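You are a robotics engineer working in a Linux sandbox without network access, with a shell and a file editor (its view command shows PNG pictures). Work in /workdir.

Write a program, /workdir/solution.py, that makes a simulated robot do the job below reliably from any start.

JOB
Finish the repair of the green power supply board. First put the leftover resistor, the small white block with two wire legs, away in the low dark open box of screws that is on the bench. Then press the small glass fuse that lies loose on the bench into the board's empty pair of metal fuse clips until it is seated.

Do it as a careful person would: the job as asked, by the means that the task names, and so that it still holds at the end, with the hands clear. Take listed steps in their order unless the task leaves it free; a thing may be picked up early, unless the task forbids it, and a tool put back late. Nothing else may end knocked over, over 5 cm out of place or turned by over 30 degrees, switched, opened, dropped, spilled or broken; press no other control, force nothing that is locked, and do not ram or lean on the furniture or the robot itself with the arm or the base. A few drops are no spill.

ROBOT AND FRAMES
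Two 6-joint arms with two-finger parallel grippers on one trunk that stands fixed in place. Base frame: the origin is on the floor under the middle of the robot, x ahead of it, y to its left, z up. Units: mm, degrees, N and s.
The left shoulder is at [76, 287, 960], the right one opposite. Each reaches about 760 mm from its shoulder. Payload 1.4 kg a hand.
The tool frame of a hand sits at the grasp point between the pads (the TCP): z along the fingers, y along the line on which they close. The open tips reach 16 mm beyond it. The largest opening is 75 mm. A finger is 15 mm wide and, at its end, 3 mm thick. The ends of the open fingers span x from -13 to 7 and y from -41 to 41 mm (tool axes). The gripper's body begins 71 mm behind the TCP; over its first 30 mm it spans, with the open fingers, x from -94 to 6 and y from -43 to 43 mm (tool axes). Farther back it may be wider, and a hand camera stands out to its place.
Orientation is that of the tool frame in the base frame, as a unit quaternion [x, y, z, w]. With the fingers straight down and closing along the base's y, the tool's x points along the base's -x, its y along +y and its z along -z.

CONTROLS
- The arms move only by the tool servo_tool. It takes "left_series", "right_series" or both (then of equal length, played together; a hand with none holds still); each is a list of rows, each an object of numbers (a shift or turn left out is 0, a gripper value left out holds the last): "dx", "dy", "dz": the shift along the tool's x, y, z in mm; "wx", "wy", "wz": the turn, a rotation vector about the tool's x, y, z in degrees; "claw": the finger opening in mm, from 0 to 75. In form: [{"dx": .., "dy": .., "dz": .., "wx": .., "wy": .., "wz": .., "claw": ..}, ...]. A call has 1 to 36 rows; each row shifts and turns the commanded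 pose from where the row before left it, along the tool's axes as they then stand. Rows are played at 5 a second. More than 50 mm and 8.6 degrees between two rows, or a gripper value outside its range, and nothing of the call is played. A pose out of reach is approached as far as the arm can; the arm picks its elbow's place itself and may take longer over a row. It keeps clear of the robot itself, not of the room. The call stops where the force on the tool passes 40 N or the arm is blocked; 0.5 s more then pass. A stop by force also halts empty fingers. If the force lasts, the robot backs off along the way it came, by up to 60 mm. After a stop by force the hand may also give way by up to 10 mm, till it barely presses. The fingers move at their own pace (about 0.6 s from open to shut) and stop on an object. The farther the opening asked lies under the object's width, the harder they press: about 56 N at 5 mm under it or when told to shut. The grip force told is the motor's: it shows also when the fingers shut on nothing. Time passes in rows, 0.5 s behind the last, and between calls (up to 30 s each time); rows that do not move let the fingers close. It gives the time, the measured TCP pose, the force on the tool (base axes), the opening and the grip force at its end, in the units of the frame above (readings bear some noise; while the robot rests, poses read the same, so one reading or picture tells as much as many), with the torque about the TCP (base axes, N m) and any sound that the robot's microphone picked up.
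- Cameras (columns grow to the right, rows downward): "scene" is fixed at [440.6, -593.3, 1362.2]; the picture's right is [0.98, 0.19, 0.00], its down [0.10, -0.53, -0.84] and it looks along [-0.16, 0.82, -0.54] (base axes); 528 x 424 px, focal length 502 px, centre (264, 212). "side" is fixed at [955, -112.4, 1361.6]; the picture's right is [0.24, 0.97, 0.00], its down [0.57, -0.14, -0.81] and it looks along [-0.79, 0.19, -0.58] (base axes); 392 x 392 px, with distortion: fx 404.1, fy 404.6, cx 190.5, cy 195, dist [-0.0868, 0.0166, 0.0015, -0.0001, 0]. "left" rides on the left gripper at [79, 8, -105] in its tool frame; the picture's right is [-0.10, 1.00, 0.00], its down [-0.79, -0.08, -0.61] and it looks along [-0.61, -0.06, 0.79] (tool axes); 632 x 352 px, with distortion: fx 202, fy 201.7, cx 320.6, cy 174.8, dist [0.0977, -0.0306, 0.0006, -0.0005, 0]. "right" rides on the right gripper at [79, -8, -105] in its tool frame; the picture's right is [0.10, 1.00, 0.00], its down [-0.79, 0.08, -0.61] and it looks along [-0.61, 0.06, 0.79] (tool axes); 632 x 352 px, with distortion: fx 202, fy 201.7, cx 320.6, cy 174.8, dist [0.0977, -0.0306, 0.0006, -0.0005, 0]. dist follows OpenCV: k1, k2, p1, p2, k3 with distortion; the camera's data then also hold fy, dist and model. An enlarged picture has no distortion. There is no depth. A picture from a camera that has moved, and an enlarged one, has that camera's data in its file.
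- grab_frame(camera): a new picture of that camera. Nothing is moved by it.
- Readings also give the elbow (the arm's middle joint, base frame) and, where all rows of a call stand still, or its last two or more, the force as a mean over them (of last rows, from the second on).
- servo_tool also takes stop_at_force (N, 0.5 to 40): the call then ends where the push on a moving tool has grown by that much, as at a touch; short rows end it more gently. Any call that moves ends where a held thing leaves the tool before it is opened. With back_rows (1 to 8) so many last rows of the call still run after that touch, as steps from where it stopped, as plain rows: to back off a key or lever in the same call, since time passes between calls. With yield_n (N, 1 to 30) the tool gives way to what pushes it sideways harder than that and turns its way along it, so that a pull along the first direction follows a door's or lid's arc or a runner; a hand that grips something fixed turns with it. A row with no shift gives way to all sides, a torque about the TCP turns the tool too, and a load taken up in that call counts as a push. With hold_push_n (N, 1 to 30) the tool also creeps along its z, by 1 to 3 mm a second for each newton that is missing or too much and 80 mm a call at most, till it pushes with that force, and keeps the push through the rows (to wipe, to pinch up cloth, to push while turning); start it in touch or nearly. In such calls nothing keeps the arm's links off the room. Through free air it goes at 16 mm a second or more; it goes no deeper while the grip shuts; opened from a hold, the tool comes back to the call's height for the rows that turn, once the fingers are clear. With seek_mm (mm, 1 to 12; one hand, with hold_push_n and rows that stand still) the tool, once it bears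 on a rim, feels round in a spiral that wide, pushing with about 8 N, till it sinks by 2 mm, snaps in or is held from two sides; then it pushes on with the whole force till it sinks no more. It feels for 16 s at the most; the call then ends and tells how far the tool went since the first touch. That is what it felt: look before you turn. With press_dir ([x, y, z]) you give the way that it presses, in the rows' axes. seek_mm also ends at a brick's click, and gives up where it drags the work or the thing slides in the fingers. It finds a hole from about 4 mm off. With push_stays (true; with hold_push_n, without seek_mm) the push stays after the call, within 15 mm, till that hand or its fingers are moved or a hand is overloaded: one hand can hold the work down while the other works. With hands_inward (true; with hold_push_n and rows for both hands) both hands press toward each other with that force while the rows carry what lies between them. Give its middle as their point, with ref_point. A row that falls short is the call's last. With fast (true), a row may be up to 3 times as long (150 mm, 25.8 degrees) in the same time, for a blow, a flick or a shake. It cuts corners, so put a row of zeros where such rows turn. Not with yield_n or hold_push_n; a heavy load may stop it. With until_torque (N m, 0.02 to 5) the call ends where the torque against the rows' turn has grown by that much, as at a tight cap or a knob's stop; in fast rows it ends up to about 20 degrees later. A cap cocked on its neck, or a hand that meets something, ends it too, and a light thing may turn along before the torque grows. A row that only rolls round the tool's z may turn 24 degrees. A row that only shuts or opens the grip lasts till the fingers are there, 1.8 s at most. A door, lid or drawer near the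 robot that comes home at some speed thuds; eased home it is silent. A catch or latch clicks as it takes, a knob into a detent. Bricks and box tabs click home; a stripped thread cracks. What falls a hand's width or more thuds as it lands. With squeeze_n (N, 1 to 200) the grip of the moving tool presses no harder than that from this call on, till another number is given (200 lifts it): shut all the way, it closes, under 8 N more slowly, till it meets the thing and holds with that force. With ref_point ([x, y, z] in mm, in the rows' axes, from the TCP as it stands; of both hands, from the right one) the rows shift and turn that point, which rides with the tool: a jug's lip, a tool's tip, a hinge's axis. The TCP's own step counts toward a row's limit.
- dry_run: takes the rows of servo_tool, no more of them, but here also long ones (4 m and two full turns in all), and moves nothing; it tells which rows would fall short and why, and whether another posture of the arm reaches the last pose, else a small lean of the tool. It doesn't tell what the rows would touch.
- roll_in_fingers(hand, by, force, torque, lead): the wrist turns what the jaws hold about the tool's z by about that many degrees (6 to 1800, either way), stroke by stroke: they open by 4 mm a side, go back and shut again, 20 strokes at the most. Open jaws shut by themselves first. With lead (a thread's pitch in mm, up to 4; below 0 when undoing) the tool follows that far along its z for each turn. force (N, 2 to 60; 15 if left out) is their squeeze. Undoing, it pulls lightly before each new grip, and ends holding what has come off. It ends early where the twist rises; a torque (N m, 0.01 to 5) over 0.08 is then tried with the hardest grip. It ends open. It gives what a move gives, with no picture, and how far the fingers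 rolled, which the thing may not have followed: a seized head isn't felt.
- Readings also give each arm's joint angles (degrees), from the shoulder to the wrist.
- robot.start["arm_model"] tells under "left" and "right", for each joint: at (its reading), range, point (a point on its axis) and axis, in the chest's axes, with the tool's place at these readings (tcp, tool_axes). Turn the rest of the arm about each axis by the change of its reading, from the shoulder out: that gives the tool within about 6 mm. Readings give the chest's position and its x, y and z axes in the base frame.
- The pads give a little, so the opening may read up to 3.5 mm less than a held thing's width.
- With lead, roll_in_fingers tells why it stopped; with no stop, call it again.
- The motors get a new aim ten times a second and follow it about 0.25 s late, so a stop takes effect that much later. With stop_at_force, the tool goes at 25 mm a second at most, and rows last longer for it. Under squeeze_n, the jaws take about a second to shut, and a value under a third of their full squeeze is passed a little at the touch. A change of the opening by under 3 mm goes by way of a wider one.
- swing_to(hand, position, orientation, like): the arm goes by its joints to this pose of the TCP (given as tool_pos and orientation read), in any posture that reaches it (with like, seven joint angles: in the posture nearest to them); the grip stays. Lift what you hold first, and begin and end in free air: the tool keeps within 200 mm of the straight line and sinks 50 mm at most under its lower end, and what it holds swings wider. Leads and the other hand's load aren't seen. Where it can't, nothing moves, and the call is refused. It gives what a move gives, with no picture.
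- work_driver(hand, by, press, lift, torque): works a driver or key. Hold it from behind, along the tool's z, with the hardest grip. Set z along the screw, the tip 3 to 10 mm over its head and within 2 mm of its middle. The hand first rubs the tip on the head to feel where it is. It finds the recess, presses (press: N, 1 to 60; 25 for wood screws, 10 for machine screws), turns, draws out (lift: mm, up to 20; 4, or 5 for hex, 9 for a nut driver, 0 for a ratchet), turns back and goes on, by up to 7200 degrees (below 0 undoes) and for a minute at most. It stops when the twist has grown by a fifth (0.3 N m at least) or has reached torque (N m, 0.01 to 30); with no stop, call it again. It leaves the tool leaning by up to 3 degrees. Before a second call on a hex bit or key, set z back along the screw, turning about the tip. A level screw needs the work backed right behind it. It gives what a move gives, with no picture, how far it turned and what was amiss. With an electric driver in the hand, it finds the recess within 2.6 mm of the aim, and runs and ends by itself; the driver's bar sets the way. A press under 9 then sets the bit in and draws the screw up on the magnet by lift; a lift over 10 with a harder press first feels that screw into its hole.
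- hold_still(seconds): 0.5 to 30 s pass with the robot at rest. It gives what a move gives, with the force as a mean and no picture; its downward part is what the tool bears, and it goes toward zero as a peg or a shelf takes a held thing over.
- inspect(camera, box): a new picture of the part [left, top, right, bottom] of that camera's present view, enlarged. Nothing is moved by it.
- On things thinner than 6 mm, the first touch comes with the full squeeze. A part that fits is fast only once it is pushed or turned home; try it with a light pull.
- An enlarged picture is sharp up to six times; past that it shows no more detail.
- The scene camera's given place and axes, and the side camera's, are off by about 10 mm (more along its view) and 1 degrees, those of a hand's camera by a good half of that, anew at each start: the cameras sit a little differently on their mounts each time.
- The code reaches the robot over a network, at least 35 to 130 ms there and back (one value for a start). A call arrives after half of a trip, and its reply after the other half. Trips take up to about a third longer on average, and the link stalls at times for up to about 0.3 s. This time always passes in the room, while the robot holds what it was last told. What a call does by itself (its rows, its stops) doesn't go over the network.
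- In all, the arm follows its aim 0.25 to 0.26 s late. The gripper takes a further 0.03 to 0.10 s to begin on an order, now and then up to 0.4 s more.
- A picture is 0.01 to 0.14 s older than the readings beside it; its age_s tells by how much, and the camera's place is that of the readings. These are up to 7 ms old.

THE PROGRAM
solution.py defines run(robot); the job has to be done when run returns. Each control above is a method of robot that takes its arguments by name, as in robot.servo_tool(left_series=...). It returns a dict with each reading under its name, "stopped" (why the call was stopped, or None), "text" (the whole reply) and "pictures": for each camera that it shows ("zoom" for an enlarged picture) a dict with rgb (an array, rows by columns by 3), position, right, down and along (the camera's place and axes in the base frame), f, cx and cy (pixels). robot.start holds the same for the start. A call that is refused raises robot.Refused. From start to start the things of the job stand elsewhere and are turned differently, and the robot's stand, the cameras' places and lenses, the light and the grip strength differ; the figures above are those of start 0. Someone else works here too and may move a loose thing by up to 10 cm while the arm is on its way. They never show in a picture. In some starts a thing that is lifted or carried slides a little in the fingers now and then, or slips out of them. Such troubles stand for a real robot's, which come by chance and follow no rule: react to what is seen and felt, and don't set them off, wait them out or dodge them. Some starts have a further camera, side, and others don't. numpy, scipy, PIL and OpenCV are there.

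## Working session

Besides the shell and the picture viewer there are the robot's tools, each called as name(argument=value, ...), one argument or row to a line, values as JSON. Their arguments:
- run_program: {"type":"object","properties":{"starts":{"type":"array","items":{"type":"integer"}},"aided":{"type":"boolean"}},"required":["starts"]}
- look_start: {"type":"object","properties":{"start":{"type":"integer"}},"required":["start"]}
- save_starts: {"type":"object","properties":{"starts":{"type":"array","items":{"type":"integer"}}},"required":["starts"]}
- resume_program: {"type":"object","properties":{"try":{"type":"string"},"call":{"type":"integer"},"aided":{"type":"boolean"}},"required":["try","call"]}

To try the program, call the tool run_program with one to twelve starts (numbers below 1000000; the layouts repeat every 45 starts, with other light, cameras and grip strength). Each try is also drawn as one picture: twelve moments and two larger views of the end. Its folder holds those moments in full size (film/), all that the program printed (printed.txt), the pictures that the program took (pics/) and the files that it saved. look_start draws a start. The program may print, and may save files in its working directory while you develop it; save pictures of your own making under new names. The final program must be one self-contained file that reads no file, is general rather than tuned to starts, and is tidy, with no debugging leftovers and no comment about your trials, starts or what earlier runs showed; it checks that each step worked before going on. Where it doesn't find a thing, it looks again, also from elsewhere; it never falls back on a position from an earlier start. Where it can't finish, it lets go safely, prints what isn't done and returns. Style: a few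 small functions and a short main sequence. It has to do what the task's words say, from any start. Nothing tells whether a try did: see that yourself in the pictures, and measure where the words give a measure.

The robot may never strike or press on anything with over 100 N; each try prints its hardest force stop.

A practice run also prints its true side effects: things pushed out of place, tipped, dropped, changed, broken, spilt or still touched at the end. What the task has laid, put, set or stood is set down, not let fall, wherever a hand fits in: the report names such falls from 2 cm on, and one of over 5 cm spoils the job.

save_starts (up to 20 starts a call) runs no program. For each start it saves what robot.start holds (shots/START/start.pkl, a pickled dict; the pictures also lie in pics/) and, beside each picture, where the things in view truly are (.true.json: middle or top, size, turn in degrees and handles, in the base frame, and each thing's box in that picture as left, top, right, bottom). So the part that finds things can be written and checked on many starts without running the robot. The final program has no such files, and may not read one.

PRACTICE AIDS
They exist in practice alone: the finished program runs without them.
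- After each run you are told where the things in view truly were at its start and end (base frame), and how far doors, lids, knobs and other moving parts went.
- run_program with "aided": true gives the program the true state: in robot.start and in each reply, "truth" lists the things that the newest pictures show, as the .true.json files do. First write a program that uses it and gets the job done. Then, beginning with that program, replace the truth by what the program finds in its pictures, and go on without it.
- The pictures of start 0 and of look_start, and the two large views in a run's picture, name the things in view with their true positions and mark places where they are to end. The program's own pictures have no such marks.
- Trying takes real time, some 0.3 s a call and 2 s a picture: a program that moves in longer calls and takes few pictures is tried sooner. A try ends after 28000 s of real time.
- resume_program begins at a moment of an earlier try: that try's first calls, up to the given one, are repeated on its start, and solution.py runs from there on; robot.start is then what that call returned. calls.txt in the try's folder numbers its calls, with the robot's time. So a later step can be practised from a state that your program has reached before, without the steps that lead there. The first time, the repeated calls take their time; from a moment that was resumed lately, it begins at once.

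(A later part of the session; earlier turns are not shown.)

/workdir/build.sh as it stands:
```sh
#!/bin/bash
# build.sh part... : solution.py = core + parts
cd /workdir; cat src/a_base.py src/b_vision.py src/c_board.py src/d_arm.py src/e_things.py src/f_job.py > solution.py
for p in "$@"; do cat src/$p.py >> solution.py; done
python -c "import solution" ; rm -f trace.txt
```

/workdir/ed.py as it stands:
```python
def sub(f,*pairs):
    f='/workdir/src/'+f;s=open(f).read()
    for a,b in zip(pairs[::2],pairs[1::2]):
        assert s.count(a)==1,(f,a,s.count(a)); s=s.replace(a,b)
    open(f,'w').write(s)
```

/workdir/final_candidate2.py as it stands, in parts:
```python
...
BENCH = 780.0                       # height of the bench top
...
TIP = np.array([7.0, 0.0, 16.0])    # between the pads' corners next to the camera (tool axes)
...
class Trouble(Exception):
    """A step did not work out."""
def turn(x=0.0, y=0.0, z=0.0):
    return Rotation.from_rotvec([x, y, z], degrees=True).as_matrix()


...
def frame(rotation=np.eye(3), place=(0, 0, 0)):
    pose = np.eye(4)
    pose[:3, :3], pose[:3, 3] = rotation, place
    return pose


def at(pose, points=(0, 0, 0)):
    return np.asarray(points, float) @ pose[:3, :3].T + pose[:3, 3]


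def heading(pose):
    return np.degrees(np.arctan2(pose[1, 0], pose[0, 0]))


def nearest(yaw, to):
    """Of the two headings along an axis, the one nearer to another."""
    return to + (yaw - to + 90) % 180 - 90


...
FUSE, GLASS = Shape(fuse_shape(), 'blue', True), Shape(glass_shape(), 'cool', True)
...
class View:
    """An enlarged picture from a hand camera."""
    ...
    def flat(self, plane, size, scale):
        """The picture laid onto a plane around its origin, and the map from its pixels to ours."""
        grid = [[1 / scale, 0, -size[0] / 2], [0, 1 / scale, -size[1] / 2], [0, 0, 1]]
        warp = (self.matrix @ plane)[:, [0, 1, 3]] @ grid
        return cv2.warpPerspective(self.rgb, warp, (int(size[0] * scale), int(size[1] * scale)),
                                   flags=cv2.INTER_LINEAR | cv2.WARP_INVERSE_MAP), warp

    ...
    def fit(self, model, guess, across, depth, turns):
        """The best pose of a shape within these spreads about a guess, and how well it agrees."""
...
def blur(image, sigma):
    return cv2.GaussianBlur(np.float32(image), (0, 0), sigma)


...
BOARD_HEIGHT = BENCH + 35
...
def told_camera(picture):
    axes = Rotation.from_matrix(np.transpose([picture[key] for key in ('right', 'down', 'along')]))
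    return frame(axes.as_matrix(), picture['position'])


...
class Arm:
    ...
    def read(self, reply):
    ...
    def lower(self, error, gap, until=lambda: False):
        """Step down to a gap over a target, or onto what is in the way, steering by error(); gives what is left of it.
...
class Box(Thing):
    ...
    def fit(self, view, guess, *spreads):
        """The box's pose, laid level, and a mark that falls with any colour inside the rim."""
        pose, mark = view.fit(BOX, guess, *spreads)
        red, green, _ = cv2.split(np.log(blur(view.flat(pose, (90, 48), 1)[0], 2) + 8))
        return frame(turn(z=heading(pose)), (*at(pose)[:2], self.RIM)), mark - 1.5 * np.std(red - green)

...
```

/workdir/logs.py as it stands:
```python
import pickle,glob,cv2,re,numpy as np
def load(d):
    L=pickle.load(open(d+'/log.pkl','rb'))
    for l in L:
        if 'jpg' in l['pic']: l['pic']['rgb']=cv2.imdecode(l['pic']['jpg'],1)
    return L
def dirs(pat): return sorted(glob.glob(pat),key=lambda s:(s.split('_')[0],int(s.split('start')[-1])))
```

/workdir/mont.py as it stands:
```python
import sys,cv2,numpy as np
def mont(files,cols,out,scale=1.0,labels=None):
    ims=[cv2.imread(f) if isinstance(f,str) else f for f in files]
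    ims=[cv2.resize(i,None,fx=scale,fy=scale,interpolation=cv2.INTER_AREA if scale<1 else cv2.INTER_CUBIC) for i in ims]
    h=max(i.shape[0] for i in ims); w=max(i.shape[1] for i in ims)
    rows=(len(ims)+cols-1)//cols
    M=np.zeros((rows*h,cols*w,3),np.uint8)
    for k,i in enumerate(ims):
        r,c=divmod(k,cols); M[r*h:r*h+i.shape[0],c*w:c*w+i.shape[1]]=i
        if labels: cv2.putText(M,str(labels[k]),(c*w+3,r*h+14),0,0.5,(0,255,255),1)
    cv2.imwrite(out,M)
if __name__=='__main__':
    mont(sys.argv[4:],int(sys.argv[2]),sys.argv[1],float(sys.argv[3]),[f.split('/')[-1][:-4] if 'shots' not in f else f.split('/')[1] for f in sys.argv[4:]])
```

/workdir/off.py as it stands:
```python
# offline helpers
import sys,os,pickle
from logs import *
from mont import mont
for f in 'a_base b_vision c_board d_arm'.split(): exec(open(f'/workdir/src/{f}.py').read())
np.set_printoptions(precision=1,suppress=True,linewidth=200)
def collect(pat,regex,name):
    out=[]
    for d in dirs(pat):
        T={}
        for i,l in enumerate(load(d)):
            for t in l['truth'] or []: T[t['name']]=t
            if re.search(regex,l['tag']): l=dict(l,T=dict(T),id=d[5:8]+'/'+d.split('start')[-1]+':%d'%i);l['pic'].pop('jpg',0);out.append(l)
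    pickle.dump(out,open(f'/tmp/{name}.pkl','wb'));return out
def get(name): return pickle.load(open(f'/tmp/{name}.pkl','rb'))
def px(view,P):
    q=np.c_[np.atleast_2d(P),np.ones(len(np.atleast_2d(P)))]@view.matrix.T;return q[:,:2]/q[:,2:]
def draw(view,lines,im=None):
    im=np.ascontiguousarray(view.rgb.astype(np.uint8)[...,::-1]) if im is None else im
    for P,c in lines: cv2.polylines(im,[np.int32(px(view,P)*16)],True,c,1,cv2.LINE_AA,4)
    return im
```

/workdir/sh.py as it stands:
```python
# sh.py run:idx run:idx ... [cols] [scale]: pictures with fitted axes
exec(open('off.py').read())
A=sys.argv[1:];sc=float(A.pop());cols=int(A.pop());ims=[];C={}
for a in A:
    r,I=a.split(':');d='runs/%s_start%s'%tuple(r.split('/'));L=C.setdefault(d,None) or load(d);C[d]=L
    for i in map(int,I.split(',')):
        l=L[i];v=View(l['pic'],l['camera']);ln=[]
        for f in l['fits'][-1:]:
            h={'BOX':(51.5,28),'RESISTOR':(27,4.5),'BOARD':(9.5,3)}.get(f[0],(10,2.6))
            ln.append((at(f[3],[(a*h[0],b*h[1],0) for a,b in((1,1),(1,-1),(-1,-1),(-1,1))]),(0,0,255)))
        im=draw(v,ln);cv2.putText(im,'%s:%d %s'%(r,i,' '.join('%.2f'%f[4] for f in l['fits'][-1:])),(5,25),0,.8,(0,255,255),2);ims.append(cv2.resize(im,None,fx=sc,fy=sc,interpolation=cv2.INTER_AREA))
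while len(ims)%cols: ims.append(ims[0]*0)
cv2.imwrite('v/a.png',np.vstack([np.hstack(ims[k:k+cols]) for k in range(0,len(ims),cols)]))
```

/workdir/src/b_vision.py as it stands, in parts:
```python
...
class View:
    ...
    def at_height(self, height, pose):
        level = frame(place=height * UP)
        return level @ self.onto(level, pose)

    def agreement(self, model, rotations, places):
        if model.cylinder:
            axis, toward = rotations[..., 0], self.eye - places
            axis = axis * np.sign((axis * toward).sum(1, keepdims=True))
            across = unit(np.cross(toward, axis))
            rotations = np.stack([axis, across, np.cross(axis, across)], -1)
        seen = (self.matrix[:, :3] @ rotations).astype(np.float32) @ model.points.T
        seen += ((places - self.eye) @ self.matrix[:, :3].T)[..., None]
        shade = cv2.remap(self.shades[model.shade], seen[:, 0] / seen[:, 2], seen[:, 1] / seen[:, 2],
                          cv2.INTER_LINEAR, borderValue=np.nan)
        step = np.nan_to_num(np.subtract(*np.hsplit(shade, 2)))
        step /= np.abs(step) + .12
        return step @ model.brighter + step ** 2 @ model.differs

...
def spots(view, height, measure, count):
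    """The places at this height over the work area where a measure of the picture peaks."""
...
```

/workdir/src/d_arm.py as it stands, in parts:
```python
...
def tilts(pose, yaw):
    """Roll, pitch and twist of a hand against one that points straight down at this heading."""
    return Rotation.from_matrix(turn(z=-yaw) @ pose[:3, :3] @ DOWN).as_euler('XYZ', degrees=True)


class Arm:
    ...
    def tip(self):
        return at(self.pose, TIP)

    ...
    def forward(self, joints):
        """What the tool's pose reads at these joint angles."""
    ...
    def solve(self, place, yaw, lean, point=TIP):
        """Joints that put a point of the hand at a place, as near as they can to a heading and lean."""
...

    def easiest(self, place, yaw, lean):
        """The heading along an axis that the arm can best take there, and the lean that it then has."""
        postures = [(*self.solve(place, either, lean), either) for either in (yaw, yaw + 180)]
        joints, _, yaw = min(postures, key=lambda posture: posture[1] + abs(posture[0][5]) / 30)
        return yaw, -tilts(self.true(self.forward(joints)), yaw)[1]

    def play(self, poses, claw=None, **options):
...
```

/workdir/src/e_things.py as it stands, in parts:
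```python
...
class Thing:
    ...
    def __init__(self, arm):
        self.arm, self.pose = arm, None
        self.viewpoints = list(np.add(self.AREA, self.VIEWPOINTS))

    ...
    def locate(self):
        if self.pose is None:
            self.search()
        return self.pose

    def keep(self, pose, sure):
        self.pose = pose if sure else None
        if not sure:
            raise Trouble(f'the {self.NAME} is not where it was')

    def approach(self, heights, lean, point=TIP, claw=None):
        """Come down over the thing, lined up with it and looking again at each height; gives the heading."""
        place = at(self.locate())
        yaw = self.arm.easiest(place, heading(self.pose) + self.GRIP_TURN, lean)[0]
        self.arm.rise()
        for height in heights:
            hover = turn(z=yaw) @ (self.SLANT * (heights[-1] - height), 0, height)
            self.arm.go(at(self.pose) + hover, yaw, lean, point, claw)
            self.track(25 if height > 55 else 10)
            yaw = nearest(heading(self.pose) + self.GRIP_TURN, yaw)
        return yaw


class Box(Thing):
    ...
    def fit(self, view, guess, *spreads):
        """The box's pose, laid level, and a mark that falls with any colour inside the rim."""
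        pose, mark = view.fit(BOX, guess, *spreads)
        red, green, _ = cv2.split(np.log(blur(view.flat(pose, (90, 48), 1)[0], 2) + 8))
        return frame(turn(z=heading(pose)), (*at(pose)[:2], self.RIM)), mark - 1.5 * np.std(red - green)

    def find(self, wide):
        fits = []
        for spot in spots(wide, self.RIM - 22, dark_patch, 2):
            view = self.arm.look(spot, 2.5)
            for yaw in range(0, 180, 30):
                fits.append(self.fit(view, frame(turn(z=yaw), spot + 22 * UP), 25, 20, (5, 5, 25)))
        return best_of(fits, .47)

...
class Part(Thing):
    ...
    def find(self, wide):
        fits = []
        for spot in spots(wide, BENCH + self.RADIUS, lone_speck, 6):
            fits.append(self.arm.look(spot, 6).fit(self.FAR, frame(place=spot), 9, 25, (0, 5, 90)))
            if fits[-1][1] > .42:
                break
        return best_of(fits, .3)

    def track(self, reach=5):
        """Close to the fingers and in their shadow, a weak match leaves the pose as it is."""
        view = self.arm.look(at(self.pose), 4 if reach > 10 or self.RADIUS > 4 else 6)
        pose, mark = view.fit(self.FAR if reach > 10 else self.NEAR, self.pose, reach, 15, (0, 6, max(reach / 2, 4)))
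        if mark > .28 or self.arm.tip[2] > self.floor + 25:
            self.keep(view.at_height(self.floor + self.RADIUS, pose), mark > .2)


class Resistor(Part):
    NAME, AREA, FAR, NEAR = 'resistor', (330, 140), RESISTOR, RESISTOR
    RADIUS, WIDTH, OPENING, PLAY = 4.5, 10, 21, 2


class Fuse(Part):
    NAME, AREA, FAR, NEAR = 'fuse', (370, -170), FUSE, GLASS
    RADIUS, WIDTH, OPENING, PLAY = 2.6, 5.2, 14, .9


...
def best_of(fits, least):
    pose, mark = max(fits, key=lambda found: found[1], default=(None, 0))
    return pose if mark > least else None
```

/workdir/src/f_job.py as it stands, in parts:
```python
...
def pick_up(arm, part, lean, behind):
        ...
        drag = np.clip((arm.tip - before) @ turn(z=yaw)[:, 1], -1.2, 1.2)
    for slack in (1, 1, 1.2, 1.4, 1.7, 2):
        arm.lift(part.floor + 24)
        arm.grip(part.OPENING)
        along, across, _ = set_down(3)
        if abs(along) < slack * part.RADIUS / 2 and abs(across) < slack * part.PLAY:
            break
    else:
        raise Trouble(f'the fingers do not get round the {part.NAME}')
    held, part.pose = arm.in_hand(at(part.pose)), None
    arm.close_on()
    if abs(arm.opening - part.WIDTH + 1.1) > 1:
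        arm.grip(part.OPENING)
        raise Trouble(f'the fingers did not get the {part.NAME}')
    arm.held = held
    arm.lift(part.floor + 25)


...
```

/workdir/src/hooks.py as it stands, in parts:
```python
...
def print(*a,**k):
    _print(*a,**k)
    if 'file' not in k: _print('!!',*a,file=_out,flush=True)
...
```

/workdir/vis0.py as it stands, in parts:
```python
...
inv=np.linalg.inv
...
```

```bash
cd /workdir; cat > dr.py <<'E'
exec(open('off.py').read())
import glob,json
M={};D={}
for d in dirs('runs/05[5-8]_*')+dirs('runs/06[0-2]_*'):
    try:L=pickle.load(open(d+'/log.pkl','rb'))
    except: continue
    anchor={}
    for i,l in enumerate(L):
        for f in l['fits'][-1:]:
            n=f[0];tag=l['tag']
            if n=='FINGER' or 'find' in tag or 'measure' in tag: continue
            h=at(l['pose'],TIP)[2]-780
            if n in('GLASS','FUSE','RESISTOR'): M.setdefault((n,'far' if h>70 else 'mid' if h>25 else 'low'),[]).append(f[4])
            k={'FUSE':'GLASS'}.get(n,n);g=at(f[1])
            if 'approach' in tag: anchor[k]=None
            elif k in anchor:
                if anchor[k] is None: anchor[k]=g
                D.setdefault(k,{});D[k][d[5:]]=max(D[k].get(d[5:],0),norm((g-anchor[k])[:2]))
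for k,v in sorted(M.items()): print(k,len(v),np.percentile(v,[0,1,5,25,50]).round(2).tolist())
for k,v in D.items(): print(k,'median %.1f'%np.median(list(v.values())),[(n,round(x)) for n,x in sorted(v.items(),key=lambda t:-t[1])[:6]])
d='runs/063_start269'
for n in(131,138,141,142,144,146,148,150,152,155,157,159,161,165,174,180,187,198,202,209,226,233):
    j=json.load(open(d+'/pics/%03d_zoom.json'%n));j['rgb']=cv2.imread(d+'/pics/%03d_zoom.png'%n)[...,::-1].copy();v=View(j,told_camera(j))
    ray=inv(v.matrix[:,:3])@[j['rgb'].shape[1]/2,j['rgb'].shape[0]/2,1];p=v.eye+ray*(782.6-v.eye[2])/ray[2]
    y=np.degrees(np.arctan2(j['along'][1],j['along'][0])) if n>138 else -90
    q,m=v.fit(GLASS if n>138 else FUSE,frame(turn(z=y),p),10 if n<142 else 5,15,(0,6,5 if n>138 else 40))
    r,g,b=cv2.split(np.log(blur(v.flat(frame(turn(z=heading(q)),at(q)),(34,16),2)[0],2)+8))
    print('%d m%.2f c%.2f'%(n,m,np.std(r-b)),end=' | ')
E
python dr.py
```

```text
('FUSE', 'far') 55 [0.41, 0.43, 0.46, 0.5, 0.51]
('GLASS', 'low') 1039 [0.43, 0.44, 0.51, 0.57, 0.62]
('GLASS', 'mid') 436 [0.39, 0.42, 0.44, 0.5, 0.54]
('RESISTOR', 'far') 67 [0.31, 0.32, 0.33, 0.39, 0.44]
('RESISTOR', 'low') 1156 [0.04, 0.09, 0.12, 0.2, 0.28]
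('RESISTOR', 'mid') 497 [0.21, 0.22, 0.27, 0.32, 0.38]
RESISTOR median 4.8 [('061_start156', 15), ('058_start156', 13), ('057_start109', 8), ('060_start41', 8), ('058_start143', 8), ('061_start86', 8)]
BOX median 5.1 [('061_start41', 25), ('061_start86', 22), ('057_start103', 21), ('057_start91', 19), ('060_start86', 14), ('058_start135', 14)]
GLASS median 3.7 [('055_start27', 9), ('056_start61', 7), ('058_start140', 6), ('055_start38', 6), ('057_start103', 6), ('056_start83', 5)]
BOARD median 2.9 [('056_start46', 5), ('057_start96', 5), ('057_start115', 5), ('056_start70', 5), ('057_start91', 5), ('056_start75', 4)]
131 m0.36 c0.03 | 138 m0.48 c0.03 | 141 m0.52 c0.26 | 142 m0.53 c0.26 | 144 m0.38 c0.25 | 146 m0.48 c0.25 | 148 m0.46 c0.24 | 150 m0.46 c0.25 | 152 m0.27 c0.23 | 155 m0.47 c0.25 | 157 m0.45 c0.24 | 159 m0.46 c0.24 | 161 m0.43 c0.13 | 165 m0.55 c0.37 | 174 m0.13 c0.04 | 180 m0.15 c0.03 | 187 m0.40 c0.18 | 198 m0.70 c0.23 | 202 m0.38 c0.04 | 209 m0.39 c0.06 | 226 m0.40 c0.04 | 233 m0.57 c0.27 | 
```

```bash
cd /workdir; cat > dr2.py <<'E'
exec(open('off.py').read())
from multiprocessing import Pool
def work(d):
    try:L=pickle.load(open(d+'/log.pkl','rb'))
    except: return []
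    o=[];T={}
    for i,l in enumerate(L):
        for t in l['truth'] or []: T[t['name'].split()[-1]]=t
        if not l['fits'] or 'measure' in l['tag']: continue
        f=max(l['fits'],key=lambda f:f[4]);n=f[0]
        if n in('FINGER','BOARD') or f[4]<(.3 if n=='BOX' or 'find' in l['tag'] else 0): continue
        t=T.get({'BOX':'screws','RESISTOR':'resistor'}.get(n,'fuse'))
        true=t is not None and norm(at(f[3])[:2]-t['centre'][:2])<35
        l['pic']['rgb']=cv2.imdecode(l['pic']['jpg'],1);v=View(l['pic'],l['camera'])
        im=v.flat(frame(turn(z=heading(f[3])),at(f[3])),(90,48) if n=='BOX' else (30,14),1)[0]
        r,g,b=cv2.split(np.log(blur(im,2)+8))
        o.append((n,bool(true),round(float(np.std(r-b)),3),round(float(np.std(r-g)),3),round(float(f[4]),2),d[5:],i))
    return o
R=sum(Pool(2).map(work,dirs('runs/05[5-8]_*')+dirs('runs/06[0-2]_*')),[])
for n in('BOX','RESISTOR','FUSE','GLASS'):
    t=sorted((r for r in R if r[0]==n and r[1]),key=lambda r:r[2]);print(n,len(t),np.percentile([r[2] for r in t],[50,90,99,100]).round(3).tolist(),[r[2:] for r in t[-5:]])
    print('  false',[r[2:] for r in sorted((r for r in R if r[0]==n and not r[1]),key=lambda r:-r[4])[:8]])
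E
OMP_NUM_THREADS=1 python dr2.py
```

```text
BOX 841 [0.118, 0.163, 0.2, 0.239] [(0.206, 0.075, 0.53, '058_start137', 38), (0.207, 0.074, 0.52, '058_start137', 37), (0.217, 0.075, 0.64, '056_start46', 44), (0.221, 0.073, 0.63, '056_start46', 43), (0.239, 0.15, 0.36, '058_start156', 57)]
  false [(0.277, 0.135, 0.52, '060_start41', 62), (0.2, 0.126, 0.49, '060_start41', 44), (0.255, 0.165, 0.49, '060_start41', 63), (0.127, 0.046, 0.48, '060_start87', 3), (0.064, 0.024, 0.47, '060_start41', 43), (0.267, 0.126, 0.47, '060_start86', 47), (0.064, 0.024, 0.46, '060_start41', 101), (0.262, 0.166, 0.46, '060_start86', 41)]
RESISTOR 1787 [0.059, 0.102, 0.17, 0.199] [(0.188, 0.13, 0.27, '055_start32', 25), (0.188, 0.128, 0.25, '055_start32', 28), (0.193, 0.146, 0.28, '056_start47', 22), (0.193, 0.146, 0.23, '058_start137', 23), (0.199, 0.154, 0.2, '056_start47', 24)]
  false []
FUSE 102 [0.026, 0.033, 0.036, 0.038] [(0.034, 0.013, 0.47, '057_start122', 47), (0.035, 0.014, 0.52, '055_start32', 47), (0.036, 0.014, 0.5, '056_start46', 136), (0.036, 0.013, 0.48, '057_start91', 144), (0.038, 0.014, 0.5, '055_start0', 327)]
  false []
GLASS 1475 [0.051, 0.061, 0.069, 0.081] [(0.073, 0.023, 0.66, '058_start143', 73), (0.074, 0.024, 0.59, '055_start27', 64), (0.077, 0.026, 0.61, '058_start146', 63), (0.077, 0.025, 0.6, '058_start170', 71), (0.081, 0.027, 0.62, '058_start146', 64)]
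  false []
```

```bash
cd /workdir; cat > dr3.py <<'E'
exec(open('off.py').read())
R=[]
for d in dirs('runs/05[3-8]_*')+dirs('runs/06[0-2]_*'):
    try:L=pickle.load(open(d+'/log.pkl','rb'))
    except: continue
    T={}
    for i,l in enumerate(L):
        for t in l['truth'] or []: T[t['name'].split()[-1]]=t
        if not l['fits'] or 'find' not in l['tag']: continue
        f=l['fits'][0];n=f[0]
        if n not in('FUSE','RESISTOR'): continue
        t=T.get(n.lower())
        if t is None: continue
        e=norm(at(f[3])[:2]-t['centre'][:2]);R.append((n,e<45,round(float(f[4]),2),round((heading(f[3])-t['yaw']+90)%180-90),d[5:]))
for n in('FUSE','RESISTOR'):
    t=sorted(r[2:] for r in R if r[0]==n and r[1]);print(n,len(t),t[:14],'worst yaw',sorted(t,key=lambda r:-abs(r[1]))[:8]);print('  false',sorted((r[2:] for r in R if r[0]==n and not r[1]),reverse=True)[:6])
d='runs/063_start269';n=131
j=json.load(open(d+'/pics/%03d_zoom.json'%n));j['rgb']=cv2.imread(d+'/pics/%03d_zoom.png'%n)[...,::-1].copy();v=View(j,told_camera(j))
ray=inv(v.matrix[:,:3])@[j['rgb'].shape[1]/2,j['rgb'].shape[0]/2,1];p=v.eye+ray*(782.6-v.eye[2])/ray[2]
for k in range(5):
    q,m=v.fit(FUSE,frame(place=p),9,25,(0,5,90));print(round(m,2),at(q),round(heading(q)))
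E
sed -i '1a import json' dr3.py; python dr3.py
```

```text
FUSE 47 [(0.44, 1, '058_start143'), (0.46, -1, '058_start153'), (0.46, 2, '058_start170'), (0.47, -5, '056_start75'), (0.47, -3, '056_start46'), (0.47, 0, '055_start39'), (0.47, 0, '057_start124'), (0.48, -4, '057_start91'), (0.48, -1, '055_start35'), (0.48, 0, '056_start68'), (0.48, 2, '057_start103'), (0.48, 3, '058_start161'), (0.49, -6, '058_start140'), (0.49, -4, '055_start36')] worst yaw [(0.49, -6, '058_start140'), (0.53, -6, '056_start70'), (0.47, -5, '056_start75'), (0.5, -5, '057_start115'), (0.51, -5, '055_start30'), (0.51, -5, '057_start120'), (0.48, -4, '057_start91'), (0.49, -4, '055_start36')]
  false [(0.15, 24, '055_start39'), (0.09, -64, '056_start75')]
RESISTOR 73 [(0.01, 72, '058_start150'), (0.01, 85, '057_start124'), (0.02, 59, '056_start79'), (0.03, 78, '061_start60'), (0.05, -82, '062_start86'), (0.15, -3, '058_start150'), (0.34, -5, '055_start35'), (0.35, -2, '056_start83'), (0.35, 4, '057_start103'), (0.36, -6, '058_start170'), (0.38, -4, '056_start75'), (0.39, -1, '055_start38'), (0.39, -1, '058_start153'), (0.4, -4, '055_start30')] worst yaw [(0.01, 85, '057_start124'), (0.05, -82, '062_start86'), (0.03, 78, '061_start60'), (0.01, 72, '058_start150'), (0.02, 59, '056_start79'), (0.36, -6, '058_start170'), (0.5, -6, '060_start87'), (0.34, -5, '055_start35')]
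  false [(0.3, -64, '058_start164'), (0.28, -54, '056_start75'), (0.23, -60, '057_start120'), (0.22, -57, '058_start143'), (0.21, 55, '062_start131'), (0.21, 1, '058_start153')]
0.36 [ 501.1 -223.7  783.8] -98
0.36 [ 501.2 -223.7  783.7] 83
0.36 [ 501.5 -223.8  783.4] 82
0.35 [ 500.9 -223.6  784. ] 82
0.36 [ 501.6 -223.8  783.1] 82
```

```bash
cd /workdir; python - <<'E'
exec(open('off.py').read())
for d in('058_start164','056_start75','057_start120','058_start143','062_start131','058_start153'):
    L=pickle.load(open('runs/'+d+'/log.pkl','rb'))
    print(d,[(i,round(float(l['fits'][0][4]),2),at(l['fits'][0][3]).round().tolist()[:2]) for i,l in enumerate(L) if l['fits'] and 'find' in l['tag'] and l['fits'][0][0]=='RESISTOR' and l['fits'][0][4]>.19])
E
```

```text
058_start164 [(9, 0.41, [380.0, 202.0]), (10, 0.3, [391.0, -18.0])]
056_start75 [(5, 0.38, [380.0, 227.0]), (6, 0.28, [475.0, 20.0])]
057_start120 [(5, 0.41, [381.0, 227.0]), (7, 0.23, [393.0, -93.0])]
058_start143 [(9, 0.4, [448.0, 230.0]), (10, 0.22, [447.0, -116.0]), (11, 0.19, [458.0, -116.0])]
062_start131 [(8, 0.4, [468.0, 98.0]), (9, 0.21, [454.0, -68.0])]
058_start153 [(6, 0.39, [380.0, 64.0]), (7, 0.21, [469.0, 258.0]), (8, 0.19, [472.0, 263.0])]
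```

```bash
cd /workdir; python sh.py 058/164:10 056/75:6 057/120:7 058/143:10 062/131:9 058/153:7 3 0.6
```

```text
(no output)
```

View /workdir/v/a.png

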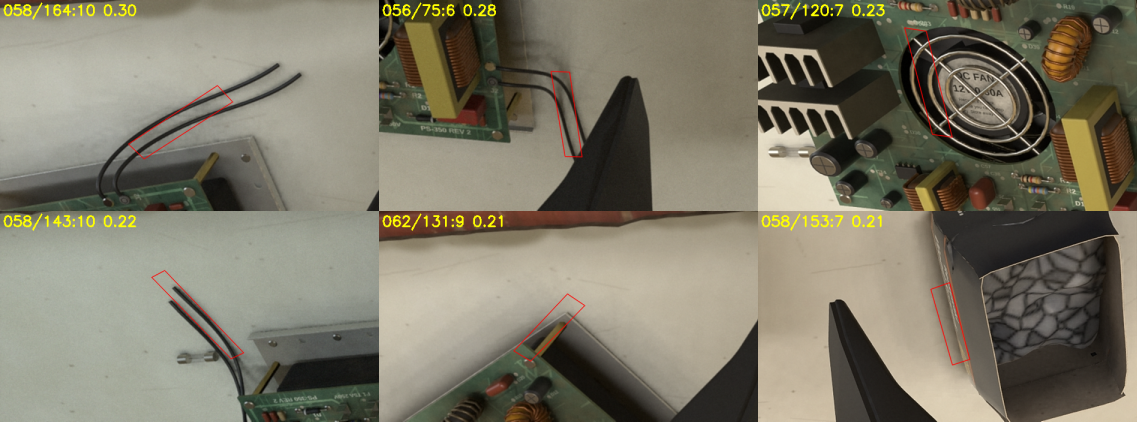

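```bash
cd /workdir; mkdir -p old5; cp src/* old5/; python - <<'E'
import ed
ed.sub('b_vision.py',
'''    def agreement(self, model''','''    def mottle(self, pose, size):
        """How much red varies against green and against blue round a pose: much on the board, little elsewhere."""
        red, green, blue = cv2.split(np.log(blur(self.flat(pose, size, 1)[0], 2) + 8))
        return np.std(red - green), np.std(red - blue)

    def agreement(self, model''')
ed.sub('d_arm.py',
'''    def easiest(self, place, yaw, lean):
        """The heading along an axis that the arm can best take there, and the lean that it then has."""
        postures = [(*self.solve(place, either, lean), either) for either in (yaw, yaw + 180)]
        joints, _, yaw = min(postures, key=lambda posture: posture[1] + abs(posture[0][5]) / 30)
        return yaw, -tilts(self.true(self.forward(joints)), yaw)[1]
''','''    def easiest(self, place, yaw, lean, obstacles=()):
        """The heading along an axis that the arm can best take there, camera clear, and the lean that it then has."""
        choices = []
        for either in (yaw, yaw + 180):
            joints, misfit = self.solve(place, either, lean)
            pose = self.true(self.forward(joints))
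            crowding = sum(max(0, 240 - norm(at(pose @ self.mount) - obstacle)) for obstacle in obstacles)
            choices.append((misfit + abs(joints[5]) / 30 + crowding / 40, either, -tilts(pose, either)[1]))
        return min(choices)[1:]
''')
ed.sub('e_things.py',
"        self.arm, self.pose = arm, None\n","        self.arm, self.pose, self.anchor, self.obstacles = arm, None, None, []\n",
'''    def keep(self, pose, sure):
        self.pose = pose if sure else None
        if not sure:
            raise Trouble(f'the {self.NAME} is not where it was')
''','''    def keep(self, pose, sure):
        """A thing that wanders from under the hand is being pushed or mistaken, and is not followed."""
        self.pose = pose
        if not sure or self.anchor is not None and norm((at(pose) - self.anchor)[:2]) > 20:
            self.pose = None
            raise Trouble(f'the {self.NAME} is not where it was')
''',
'''        place = at(self.locate())
        yaw = self.arm.easiest(place, heading(self.pose) + self.GRIP_TURN, lean)[0]
''','''        place, self.anchor = at(self.locate()), None
        yaw = self.arm.easiest(place, heading(self.pose) + self.GRIP_TURN, lean, self.obstacles)[0]
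''',
'''            yaw = nearest(heading(self.pose) + self.GRIP_TURN, yaw)
        return yaw
''','''            yaw = nearest(heading(self.pose) + self.GRIP_TURN, yaw)
        self.anchor = at(self.pose)
        return yaw
''',
'''        red, green, _ = cv2.split(np.log(blur(view.flat(pose, (90, 48), 1)[0], 2) + 8))
        return frame(turn(z=heading(pose)), (*at(pose)[:2], self.RIM)), mark - 1.5 * np.std(red - green)
''','''        return frame(turn(z=heading(pose)), (*at(pose)[:2], self.RIM)), mark - 1.5 * view.mottle(pose, (90, 48))[0]
''',
'''        fits = []
        for spot in spots(wide, BENCH + self.RADIUS''','''        fits, self.obstacles = [], spots(wide, BOARD_HEIGHT, green_patch, 1)
        for spot in spots(wide, BENCH + self.RADIUS''',
"best_of(fits, .3)","best_of(fits, .33)",
'''        if mark > .28 or self.arm.tip[2] > self.floor + 25:
            self.keep(view.at_height(self.floor + self.RADIUS, pose), mark > .2)
''','''        pose = view.at_height(self.floor + self.RADIUS, pose)
        hidden = view.mottle(pose, (30, 14))[1] > self.MOTTLE
        if hidden or mark > .28 or self.arm.tip[2] > self.floor + 25:
            self.keep(pose, mark > .2 and not hidden)
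''',
"RADIUS, WIDTH, OPENING, PLAY = 4.5, 10, 21, 2","RADIUS, WIDTH, OPENING, PLAY, MOTTLE = 4.5, 10, 21, 2, .28",
"RADIUS, WIDTH, OPENING, PLAY = 2.6, 5.2, 14, .9","RADIUS, WIDTH, OPENING, PLAY, MOTTLE = 2.6, 5.2, 14, .9, .18")
ed.sub('f_job.py',
'''    else:
        raise Trouble(f'the fingers do not get round''','''    else:
        part.pose = None
        raise Trouble(f'the fingers do not get round''')
E
grep -n "approach\|\.lean()\|anchor" src/[ef]_*.py
```

```text
src/e_things.py:9:        self.arm, self.pose, self.anchor, self.obstacles = arm, None, None, []
src/e_things.py:32:        if not sure or self.anchor is not None and norm((at(pose) - self.anchor)[:2]) > 20:
src/e_things.py:36:    def approach(self, heights, lean, point=TIP, claw=None):
src/e_things.py:38:        place, self.anchor = at(self.locate()), None
src/e_things.py:46:        self.anchor = at(self.pose)
src/f_job.py:31:    yaw, drag = part.approach((110, 55), lean, claw=part.OPENING + 10), 0
src/f_job.py:74:    yaw = box.approach((85, 60, 35), 15, at(arm.held))
src/f_job.py:106:    lean = board.lean()
src/f_job.py:109:    yaw = board.approach((85, 60), LEAN, at(arm.held))
src/f_job.py:125:    behind, strokes = room_behind(board.lean()), [20, 28]
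src/f_job.py:127:        board.approach((85, 50), LEAN)
src/f_job.py:141:    yaw = board.approach((85, 50), 33, claw=11)
```

```bash
cd /workdir; sed -i 's/4.5, 10, 21, 2, .28/4.5, 10, 21, 2, .3/' src/e_things.py; ./build.sh hooks
```

```text
(no output)
```

run_program(
  starts=[269,224,54,99,50,53,59,66,77,62],
  aided=true,
)

```text
start 269: the program ran to its end; ended at 227 s after 341 calls; force stops 0; side effects: none; picture: runs/064_start269/film.png
truly, at the start (base frame, mm): power resistor middle [436.0, 206.0, 784.0], turned 150.0 degrees; box of wood screws middle [423.0, 99.0, 806.0], turned 111.0 degrees; power supply board middle [471.0, -113.0, 813.0], turned -73.0 degrees; board wire middle [442.0, -217.0, 792.0]; board wire middle [451.0, -218.0, 792.0]; fan rotor middle [477.0, -112.0, 797.0], turned to -0.0 degrees (shut 0.0, open 360.0); glass fuse middle [490.0, -230.0, 783.0], turned -90.0 degrees
truly, at the end (base frame, mm): power resistor middle [421.0, 98.0, 787.0], turned 111.0 degrees; box of wood screws middle [423.0, 99.0, 806.0], turned 111.0 degrees; power supply board middle [471.0, -113.0, 813.0], turned -73.0 degrees; board wire middle [442.0, -217.0, 792.0]; board wire middle [451.0, -218.0, 792.0]; glass fuse middle [433.0, -140.0, 819.0], turned -73.0 degrees; fan rotor middle [477.0, -112.0, 797.0], turned to -0.0 degrees (shut 0.0, open 360.0)
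truly, parts that move: fan rotor turns from 0 (shut) to 360 (open) degrees: -0 at the start, -0 to -0 on the way, -0 at the end; left bench drawer slides from 0 (shut) to 300 (open) mm: 0 at the start, 0 to 0 on the way, 0 at the end; right bench drawer slides from 0 (shut) to 300 (open) mm: 0 at the start, 0 to 0 on the way, 0 at the end; air flow knob turns from 0 (shut) to 270 (open) degrees: 135 at the start, 135 to 135 on the way, 135 at the end; iron heat knob turns from 0 (shut) to 270 (open) degrees: 0 at the start, 0 to 0 on the way, 0 at the end; air heat knob turns from 0 (shut) to 270 (open) degrees: 0 at the start, 0 to 0 on the way, 0 at the end
Done.

start 224: the program ran to its end; ended at 182 s after 270 calls; force stops 0; side effects: none; picture: runs/064_start224/film.png
truly, at the start (base frame, mm): power resistor middle [436.0, 206.0, 784.0], turned 150.0 degrees; box of wood screws middle [423.0, 99.0, 806.0], turned 111.0 degrees; power supply board middle [471.0, -113.0, 813.0], turned -73.0 degrees; board wire middle [442.0, -217.0, 792.0]; board wire middle [451.0, -218.0, 792.0]; fan rotor middle [477.0, -112.0, 797.0], turned to -0.0 degrees (shut 0.0, open 360.0); glass fuse middle [490.0, -230.0, 783.0], turned -90.0 degrees
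truly, at the end (base frame, mm): power resistor middle [492.0, 94.0, 787.0], turned 111.0 degrees; box of wood screws middle [493.0, 92.0, 806.0], turned 112.0 degrees; power supply board middle [471.0, -114.0, 813.0], turned -73.0 degrees; board wire middle [442.0, -217.0, 792.0]; board wire middle [451.0, -218.0, 792.0]; glass fuse middle [433.0, -140.0, 819.0], turned -73.0 degrees; fan rotor middle [477.0, -112.0, 797.0], turned to -0.1 degrees (shut 0.0, open 360.0)
truly, parts that move: fan rotor turns from 0 (shut) to 360 (open) degrees: -0 at the start, -0.1 to -0 on the way, -0.1 at the end; left bench drawer slides from 0 (shut) to 300 (open) mm: 0 at the start, 0 to 0 on the way, 0 at the end; air flow knob turns from 0 (shut) to 270 (open) degrees: 135 at the start, 135 to 135 on the way, 135 at the end; air heat knob turns from 0 (shut) to 270 (open) degrees: 0 at the start, 0 to 0 on the way, 0 at the end; air switch turns from -12 (shut) to 12 (open) degrees: -12 at the start, -12 to -12 on the way, -12 at the end; iron switch turns from -12 (shut) to 12 (open) degrees: -12 at the start, -12 to -12 on the way, -12 at the end; right bench drawer slides from 0 (shut) to 300 (open) mm: 0 at the start, 0 to 0 on the way, 0 at the end; iron heat knob turns from 0 (shut) to 270 (open) degrees: 0 at the start, 0 to 0 on the way, 0 at the end
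Trying again, as the box is not where it was.
Done.

start 54: the program ran to its end; ended at 178 s after 256 calls; force stops 0; side effects: none; picture: runs/064_start54/film.png
truly, at the start (base frame, mm): power resistor middle [517.0, 134.0, 784.0], turned -108.0 degrees; box of wood screws middle [557.0, 250.0, 806.0], turned 56.0 degrees; power supply board middle [459.0, -1.0, 813.0], turned -94.0 degrees; board wire middle [396.0, -88.0, 789.0]; board wire middle [403.0, -93.0, 791.0]; fan rotor middle [465.0, -2.0, 797.0], turned to -0.0 degrees (shut 0.0, open 360.0); glass fuse middle [490.0, -180.0, 783.0], turned -90.0 degrees
truly, at the end (base frame, mm): power resistor middle [556.0, 247.0, 787.0], turned 57.0 degrees; box of wood screws middle [557.0, 250.0, 806.0], turned 56.0 degrees; power supply board middle [459.0, -1.0, 813.0], turned -94.0 degrees; board wire middle [403.0, -93.0, 791.0]; board wire middle [396.0, -88.0, 789.0]
truly, parts that move: fan rotor turns from 0 (shut) to 360 (open) degrees: -0 at the start, -0 to -0 on the way, -0 at the end; left bench drawer slides from 0 (shut) to 300 (open) mm: 0 at the start, 0 to 0 on the way, 0 at the end; air flow knob turns from 0 (shut) to 270 (open) degrees: 135 at the start, 135 to 135 on the way, 135 at the end; iron switch turns from -12 (shut) to 12 (open) degrees: -12 at the start, -12 to -12 on the way, -12 at the end; iron heat knob turns from 0 (shut) to 270 (open) degrees: 0 at the start, 0 to 0 on the way, 0 at the end; right bench drawer slides from 0 (shut) to 300 (open) mm: 0 at the start, 0 to 0 on the way, 0 at the end
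Done.

start 99: the program ran to its end; ended at 193 s after 252 calls; force stops 0; side effects: none; picture: runs/064_start99/film.png
truly, at the start (base frame, mm): power resistor middle [517.0, 134.0, 784.0], turned -108.0 degrees; box of wood screws middle [557.0, 250.0, 806.0], turned 56.0 degrees; power supply board middle [459.0, -2.0, 813.0], turned -94.0 degrees; board wire middle [396.0, -88.0, 789.0]; board wire middle [403.0, -93.0, 791.0]; fan rotor middle [465.0, -2.0, 797.0], turned to -0.0 degrees (shut 0.0, open 360.0); glass fuse middle [490.0, -180.0, 783.0], turned -90.0 degrees
truly, at the end (base frame, mm): power resistor middle [554.0, 245.0, 787.0], turned 55.0 degrees; box of wood screws middle [557.0, 250.0, 806.0], turned 56.0 degrees; power supply board middle [459.0, -2.0, 813.0], turned -94.0 degrees; board wire middle [403.0, -93.0, 791.0]; board wire middle [396.0, -88.0, 789.0]
truly, parts that move: fan rotor turns from 0 (shut) to 360 (open) degrees: -0 at the start, -0 to -0 on the way, 0 at the end; left bench drawer slides from 0 (shut) to 300 (open) mm: 0 at the start, 0 to 0 on the way, 0 at the end; air heat knob turns from 0 (shut) to 270 (open) degrees: 0 at the start, 0 to 0 on the way, 0 at the end; air flow knob turns from 0 (shut) to 270 (open) degrees: 135 at the start, 135 to 135 on the way, 135 at the end; iron heat knob turns from 0 (shut) to 270 (open) degrees: 0 at the start, 0 to 0 on the way, 0 at the end; right bench drawer slides from 0 (shut) to 300 (open) mm: 0 at the start, 0 to 0 on the way, 0 at the end
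Done.

start 50: the program ran to its end; ended at 181 s after 245 calls; force stops 0; side effects: none; picture: runs/064_start50/film.png
truly, at the start (base frame, mm): power resistor middle [366.0, 280.0, 784.0], turned 81.0 degrees; box of wood screws middle [506.0, 357.0, 806.0], turned -170.0 degrees; power supply board middle [454.0, 4.0, 813.0], turned -18.0 degrees; glass fuse middle [440.0, -130.0, 783.0], turned -90.0 degrees; right bench drawer middle [531.0, -325.0, 666.0], slid to 0.0 (shut 0.0, open 300.0); board wire middle [522.0, -79.0, 792.0]; board wire middle [529.0, -72.0, 792.0]; fan rotor middle [456.0, 10.0, 797.0], turned to -0.0 degrees (shut 0.0, open 360.0); mobile phone middle [740.0, -425.0, 784.0], turned -165.0 degrees; iron cord middle [752.0, -161.0, 788.0]; air gun hose middle [727.0, -56.0, 811.0]
truly, at the end (base frame, mm): power resistor middle [507.0, 357.0, 787.0], turned -170.0 degrees; box of wood screws middle [506.0, 357.0, 806.0], turned -170.0 degrees; power supply board middle [454.0, 4.0, 813.0], turned -18.0 degrees; right bench drawer middle [531.0, -325.0, 666.0], slid to 0.0 (shut 0.0, open 300.0)
truly, parts that move: right bench drawer slides from 0 (shut) to 300 (open) mm: 0 at the start, 0 to 0 on the way, 0 at the end; fan rotor turns from 0 (shut) to 360 (open) degrees: -0 at the start, -0 to -0 on the way, 0 at the end; left bench drawer slides from 0 (shut) to 300 (open) mm: 0 at the start, 0 to 0 on the way, 0 at the end; air heat knob turns from 0 (shut) to 270 (open) degrees: 0 at the start, 0 to 0 on the way, 0 at the end; range dial turns from 0 (shut) to 324 (open) degrees: 252 at the start, 252 to 252 on the way, 252 at the end; iron heat knob turns from 0 (shut) to 270 (open) degrees: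 0 at the start, 0 to 0 on the way, 0 at the end; air flow knob turns from 0 (shut) to 270 (open) degrees: 135 at the start, 135 to 135 on the way, 135 at the end; air switch turns from -12 (shut) to 12 (open) degrees: -12 at the start, -12 to -12 on the way, -12 at the end
Done.

start 53: the program ran to its end; ended at 186 s after 268 calls; force stops 0; side effects: none; picture: runs/064_start53/film.png
truly, at the start (base frame, mm): power resistor middle [439.0, 238.0, 784.0], turned 77.0 degrees; box of wood screws middle [549.0, 280.0, 806.0], turned 64.0 degrees; power supply board middle [549.0, -18.0, 813.0], turned -89.0 degrees; board wire middle [493.0, -110.0, 792.0]; board wire middle [502.0, -114.0, 792.0]; fan rotor middle [555.0, -18.0, 797.0], turned to -0.0 degrees (shut 0.0, open 360.0)
truly, at the end (base frame, mm): power resistor middle [550.0, 280.0, 787.0], turned -114.0 degrees; box of wood screws middle [549.0, 280.0, 806.0], turned 64.0 degrees; power supply board middle [549.0, -18.0, 813.0], turned -89.0 degrees; board wire middle [493.0, -110.0, 792.0]; board wire middle [502.0, -114.0, 792.0]
truly, parts that move: fan rotor turns from 0 (shut) to 360 (open) degrees: -0 at the start, -0 to -0 on the way, -0 at the end; left bench drawer slides from 0 (shut) to 300 (open) mm: 0 at the start, 0 to 0 on the way, 0 at the end; air flow knob turns from 0 (shut) to 270 (open) degrees: 135 at the start, 135 to 135 on the way, 135 at the end; air switch turns from -12 (shut) to 12 (open) degrees: -12 at the start, -12 to -12 on the way, -12 at the end; iron switch turns from -12 (shut) to 12 (open) degrees: -12 at the start, -12 to -12 on the way, -12 at the end; iron heat knob turns from 0 (shut) to 270 (open) degrees: 0 at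 the start, 0 to 0 on the way, 0 at the end; right bench drawer slides from 0 (shut) to 300 (open) mm: 0 at the start, 0 to 0 on the way, 0 at the end
Done.

start 59: the program ran to its end; ended at 176 s after 237 calls; force stops 0; side effects: none; picture: runs/064_start59/film.png
truly, at the start (base frame, mm): power resistor middle [423.0, 261.0, 784.0], turned -103.0 degrees; box of wood screws middle [555.0, 148.0, 806.0], turned -8.0 degrees; power supply board middle [414.0, -56.0, 813.0], turned -17.0 degrees; fan rotor middle [415.0, -50.0, 797.0], turned to -0.0 degrees (shut 0.0, open 360.0); board wire middle [484.0, -137.0, 792.0]; board wire middle [491.0, -130.0, 792.0]
truly, at the end (base frame, mm): power resistor middle [555.0, 146.0, 787.0], turned 170.0 degrees; box of wood screws middle [555.0, 148.0, 806.0], turned -8.0 degrees; power supply board middle [414.0, -56.0, 813.0], turned -17.0 degrees; glass fuse middle [415.0, -102.0, 819.0], turned 164.0 degrees; board wire middle [484.0, -137.0, 792.0]; board wire middle [491.0, -130.0, 792.0]; fan rotor middle [415.0, -50.0, 797.0], turned to -0.0 degrees (shut 0.0, open 360.0); right bench drawer middle [531.0, -375.0, 666.0], slid to 0.0 (shut 0.0, open 300.0)
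truly, parts that move: fan rotor turns from 0 (shut) to 360 (open) degrees: -0 at the start, -0 to -0 on the way, -0 at the end; right bench drawer slides from 0 (shut) to 300 (open) mm: 0 at the start, 0 to 0 on the way, 0 at the end; left bench drawer slides from 0 (shut) to 300 (open) mm: 0 at the start, 0 to 0 on the way, 0 at the end; air heat knob turns from 0 (shut) to 270 (open) degrees: 0 at the start, 0 to 0 on the way, 0 at the end; air flow knob turns from 0 (shut) to 270 (open) degrees: 135 at the start, 135 to 135 on the way, 135 at the end; air switch turns from -12 (shut) to 12 (open) degrees: -12 at the start, -12 to -12 on the way, -12 at the end; iron heat knob turns from 0 (shut) to 270 (open) degrees: 0 at the start, 0 to 0 on the way, 0 at the end
Done.

start 66: the program ran to its end; ended at 188 s after 275 calls; force stops 0; side effects: none; picture: runs/064_start66/film.png
truly, at the start (base frame, mm): power resistor middle [329.0, 281.0, 784.0], turned 78.0 degrees; box of wood screws middle [542.0, 257.0, 806.0], turned -34.0 degrees; power supply board middle [451.0, -18.0, 813.0], turned 70.0 degrees; fan rotor middle [445.0, -16.0, 797.0], turned to 0.0 degrees (shut 0.0, open 360.0); board wire middle [530.0, 54.0, 792.0]; board wire middle [536.0, 47.0, 792.0]; left bench drawer middle [481.0, 335.0, 666.0], slid to 0.0 (shut 0.0, open 300.0)
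truly, at the end (base frame, mm): power resistor middle [545.0, 255.0, 787.0], turned -34.0 degrees; box of wood screws middle [542.0, 257.0, 806.0], turned -34.0 degrees; power supply board middle [451.0, -18.0, 813.0], turned 70.0 degrees; right bench drawer middle [481.0, -375.0, 666.0], slid to 0.0 (shut 0.0, open 300.0); left bench drawer middle [481.0, 335.0, 666.0], slid to 0.0 (shut 0.0, open 300.0)
truly, parts that move: fan rotor turns from 0 (shut) to 360 (open) degrees: 0 at the start, 0 to 0 on the way, 0 at the end; left bench drawer slides from 0 (shut) to 300 (open) mm: 0 at the start, 0 to 0 on the way, 0 at the end; right bench drawer slides from 0 (shut) to 300 (open) mm: 0 at the start, 0 to 0 on the way, 0 at the end; range dial turns from 0 (shut) to 324 (open) degrees: 252 at the start, 252 to 252 on the way, 252 at the end; air heat knob turns from 0 (shut) to 270 (open) degrees: 0 at the start, 0 to 0 on the way, 0 at the end; air flow knob turns from 0 (shut) to 270 (open) degrees: 135 at the start, 135 to 135 on the way, 135 at the end; iron heat knob turns from 0 (shut) to 270 (open) degrees: 0 at the start, 0 to 0 on the way, 0 at the end; iron switch turns from -12 (shut) to 12 (open) degrees: -12 at the start, -12 to -12 on the way, -12 at the end
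Done.

start 77: the program ran to its end; ended at 185 s after 237 calls; force stops 0; side effects: none; picture: runs/064_start77/film.png
truly, at the start (base frame, mm): power resistor middle [301.0, 199.0, 784.0], turned 49.0 degrees; box of wood screws middle [527.0, 153.0, 806.0], turned 29.0 degrees; power supply board middle [467.0, -22.0, 813.0], turned -108.0 degrees; board wire middle [384.0, -89.0, 792.0]; board wire middle [391.0, -96.0, 792.0]; fan rotor middle [473.0, -23.0, 797.0], turned to -0.0 degrees (shut 0.0, open 360.0)
truly, at the end (base frame, mm): power resistor middle [529.0, 152.0, 787.0], turned 31.0 degrees; box of wood screws middle [527.0, 153.0, 806.0], turned 29.0 degrees; power supply board middle [467.0, -22.0, 813.0], turned -108.0 degrees; board wire middle [391.0, -96.0, 792.0]; board wire middle [384.0, -89.0, 792.0]; right bench drawer middle [481.0, -425.0, 666.0], slid to 0.0 (shut 0.0, open 300.0); left bench drawer middle [481.0, 285.0, 666.0], slid to 0.0 (shut 0.0, open 300.0)
truly, parts that move: fan rotor turns from 0 (shut) to 360 (open) degrees: -0 at the start, -0 to -0 on the way, 0 at the end; right bench drawer slides from 0 (shut) to 300 (open) mm: 0 at the start, 0 to 0 on the way, 0 at the end; left bench drawer slides from 0 (shut) to 300 (open) mm: 0 at the start, 0 to 0 on the way, 0 at the end; range dial turns from 0 (shut) to 324 (open) degrees: 252 at the start, 252 to 252 on the way, 252 at the end; air heat knob turns from 0 (shut) to 270 (open) degrees: 0 at the start, 0 to 0 on the way, 0 at the end; air flow knob turns from 0 (shut) to 270 (open) degrees: 135 at the start, 135 to 135 on the way, 135 at the end; air switch turns from -12 (shut) to 12 (open) degrees: -12 at the start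, -12 to -12 on the way, -12 at the end; iron switch turns from -12 (shut) to 12 (open) degrees: -12 at the start, -12 to -12 on the way, -12 at the end
Done.

start 62: the program ran to its end; ended at 174 s after 239 calls; force stops 0; side effects: none; picture: runs/064_start62/film.png
truly, at the start (base frame, mm): power resistor middle [420.0, 171.0, 784.0], turned 72.0 degrees; box of wood screws middle [443.0, 323.0, 806.0], turned 178.0 degrees; power supply board middle [509.0, -6.0, 813.0], turned -158.0 degrees; board wire middle [403.0, 4.0, 792.0]; board wire middle [403.0, 13.0, 792.0]; fan rotor middle [511.0, -11.0, 797.0], turned to -0.0 degrees (shut 0.0, open 360.0)
truly, at the end (base frame, mm): power resistor middle [442.0, 323.0, 787.0], turned -180.0 degrees; box of wood screws middle [443.0, 323.0, 806.0], turned 178.0 degrees; power supply board middle [509.0, -6.0, 813.0], turned -158.0 degrees; left bench drawer middle [531.0, 385.0, 666.0], slid to 0.0 (shut 0.0, open 300.0)
truly, parts that move: fan rotor turns from 0 (shut) to 360 (open) degrees: -0 at the start, -0 to -0 on the way, -0 at the end; left bench drawer slides from 0 (shut) to 300 (open) mm: 0 at the start, 0 to 0 on the way, 0 at the end; air heat knob turns from 0 (shut) to 270 (open) degrees: 0 at the start, 0 to 0 on the way, 0 at the end; air flow knob turns from 0 (shut) to 270 (open) degrees: 135 at the start, 135 to 135 on the way, 135 at the end; right bench drawer slides from 0 (shut) to 300 (open) mm: 0 at the start, 0 to 0 on the way, 0 at the end; iron heat knob turns from 0 (shut) to 270 (open) degrees: 0 at the start, 0 to 0 on the way, 0 at the end
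Done.
```

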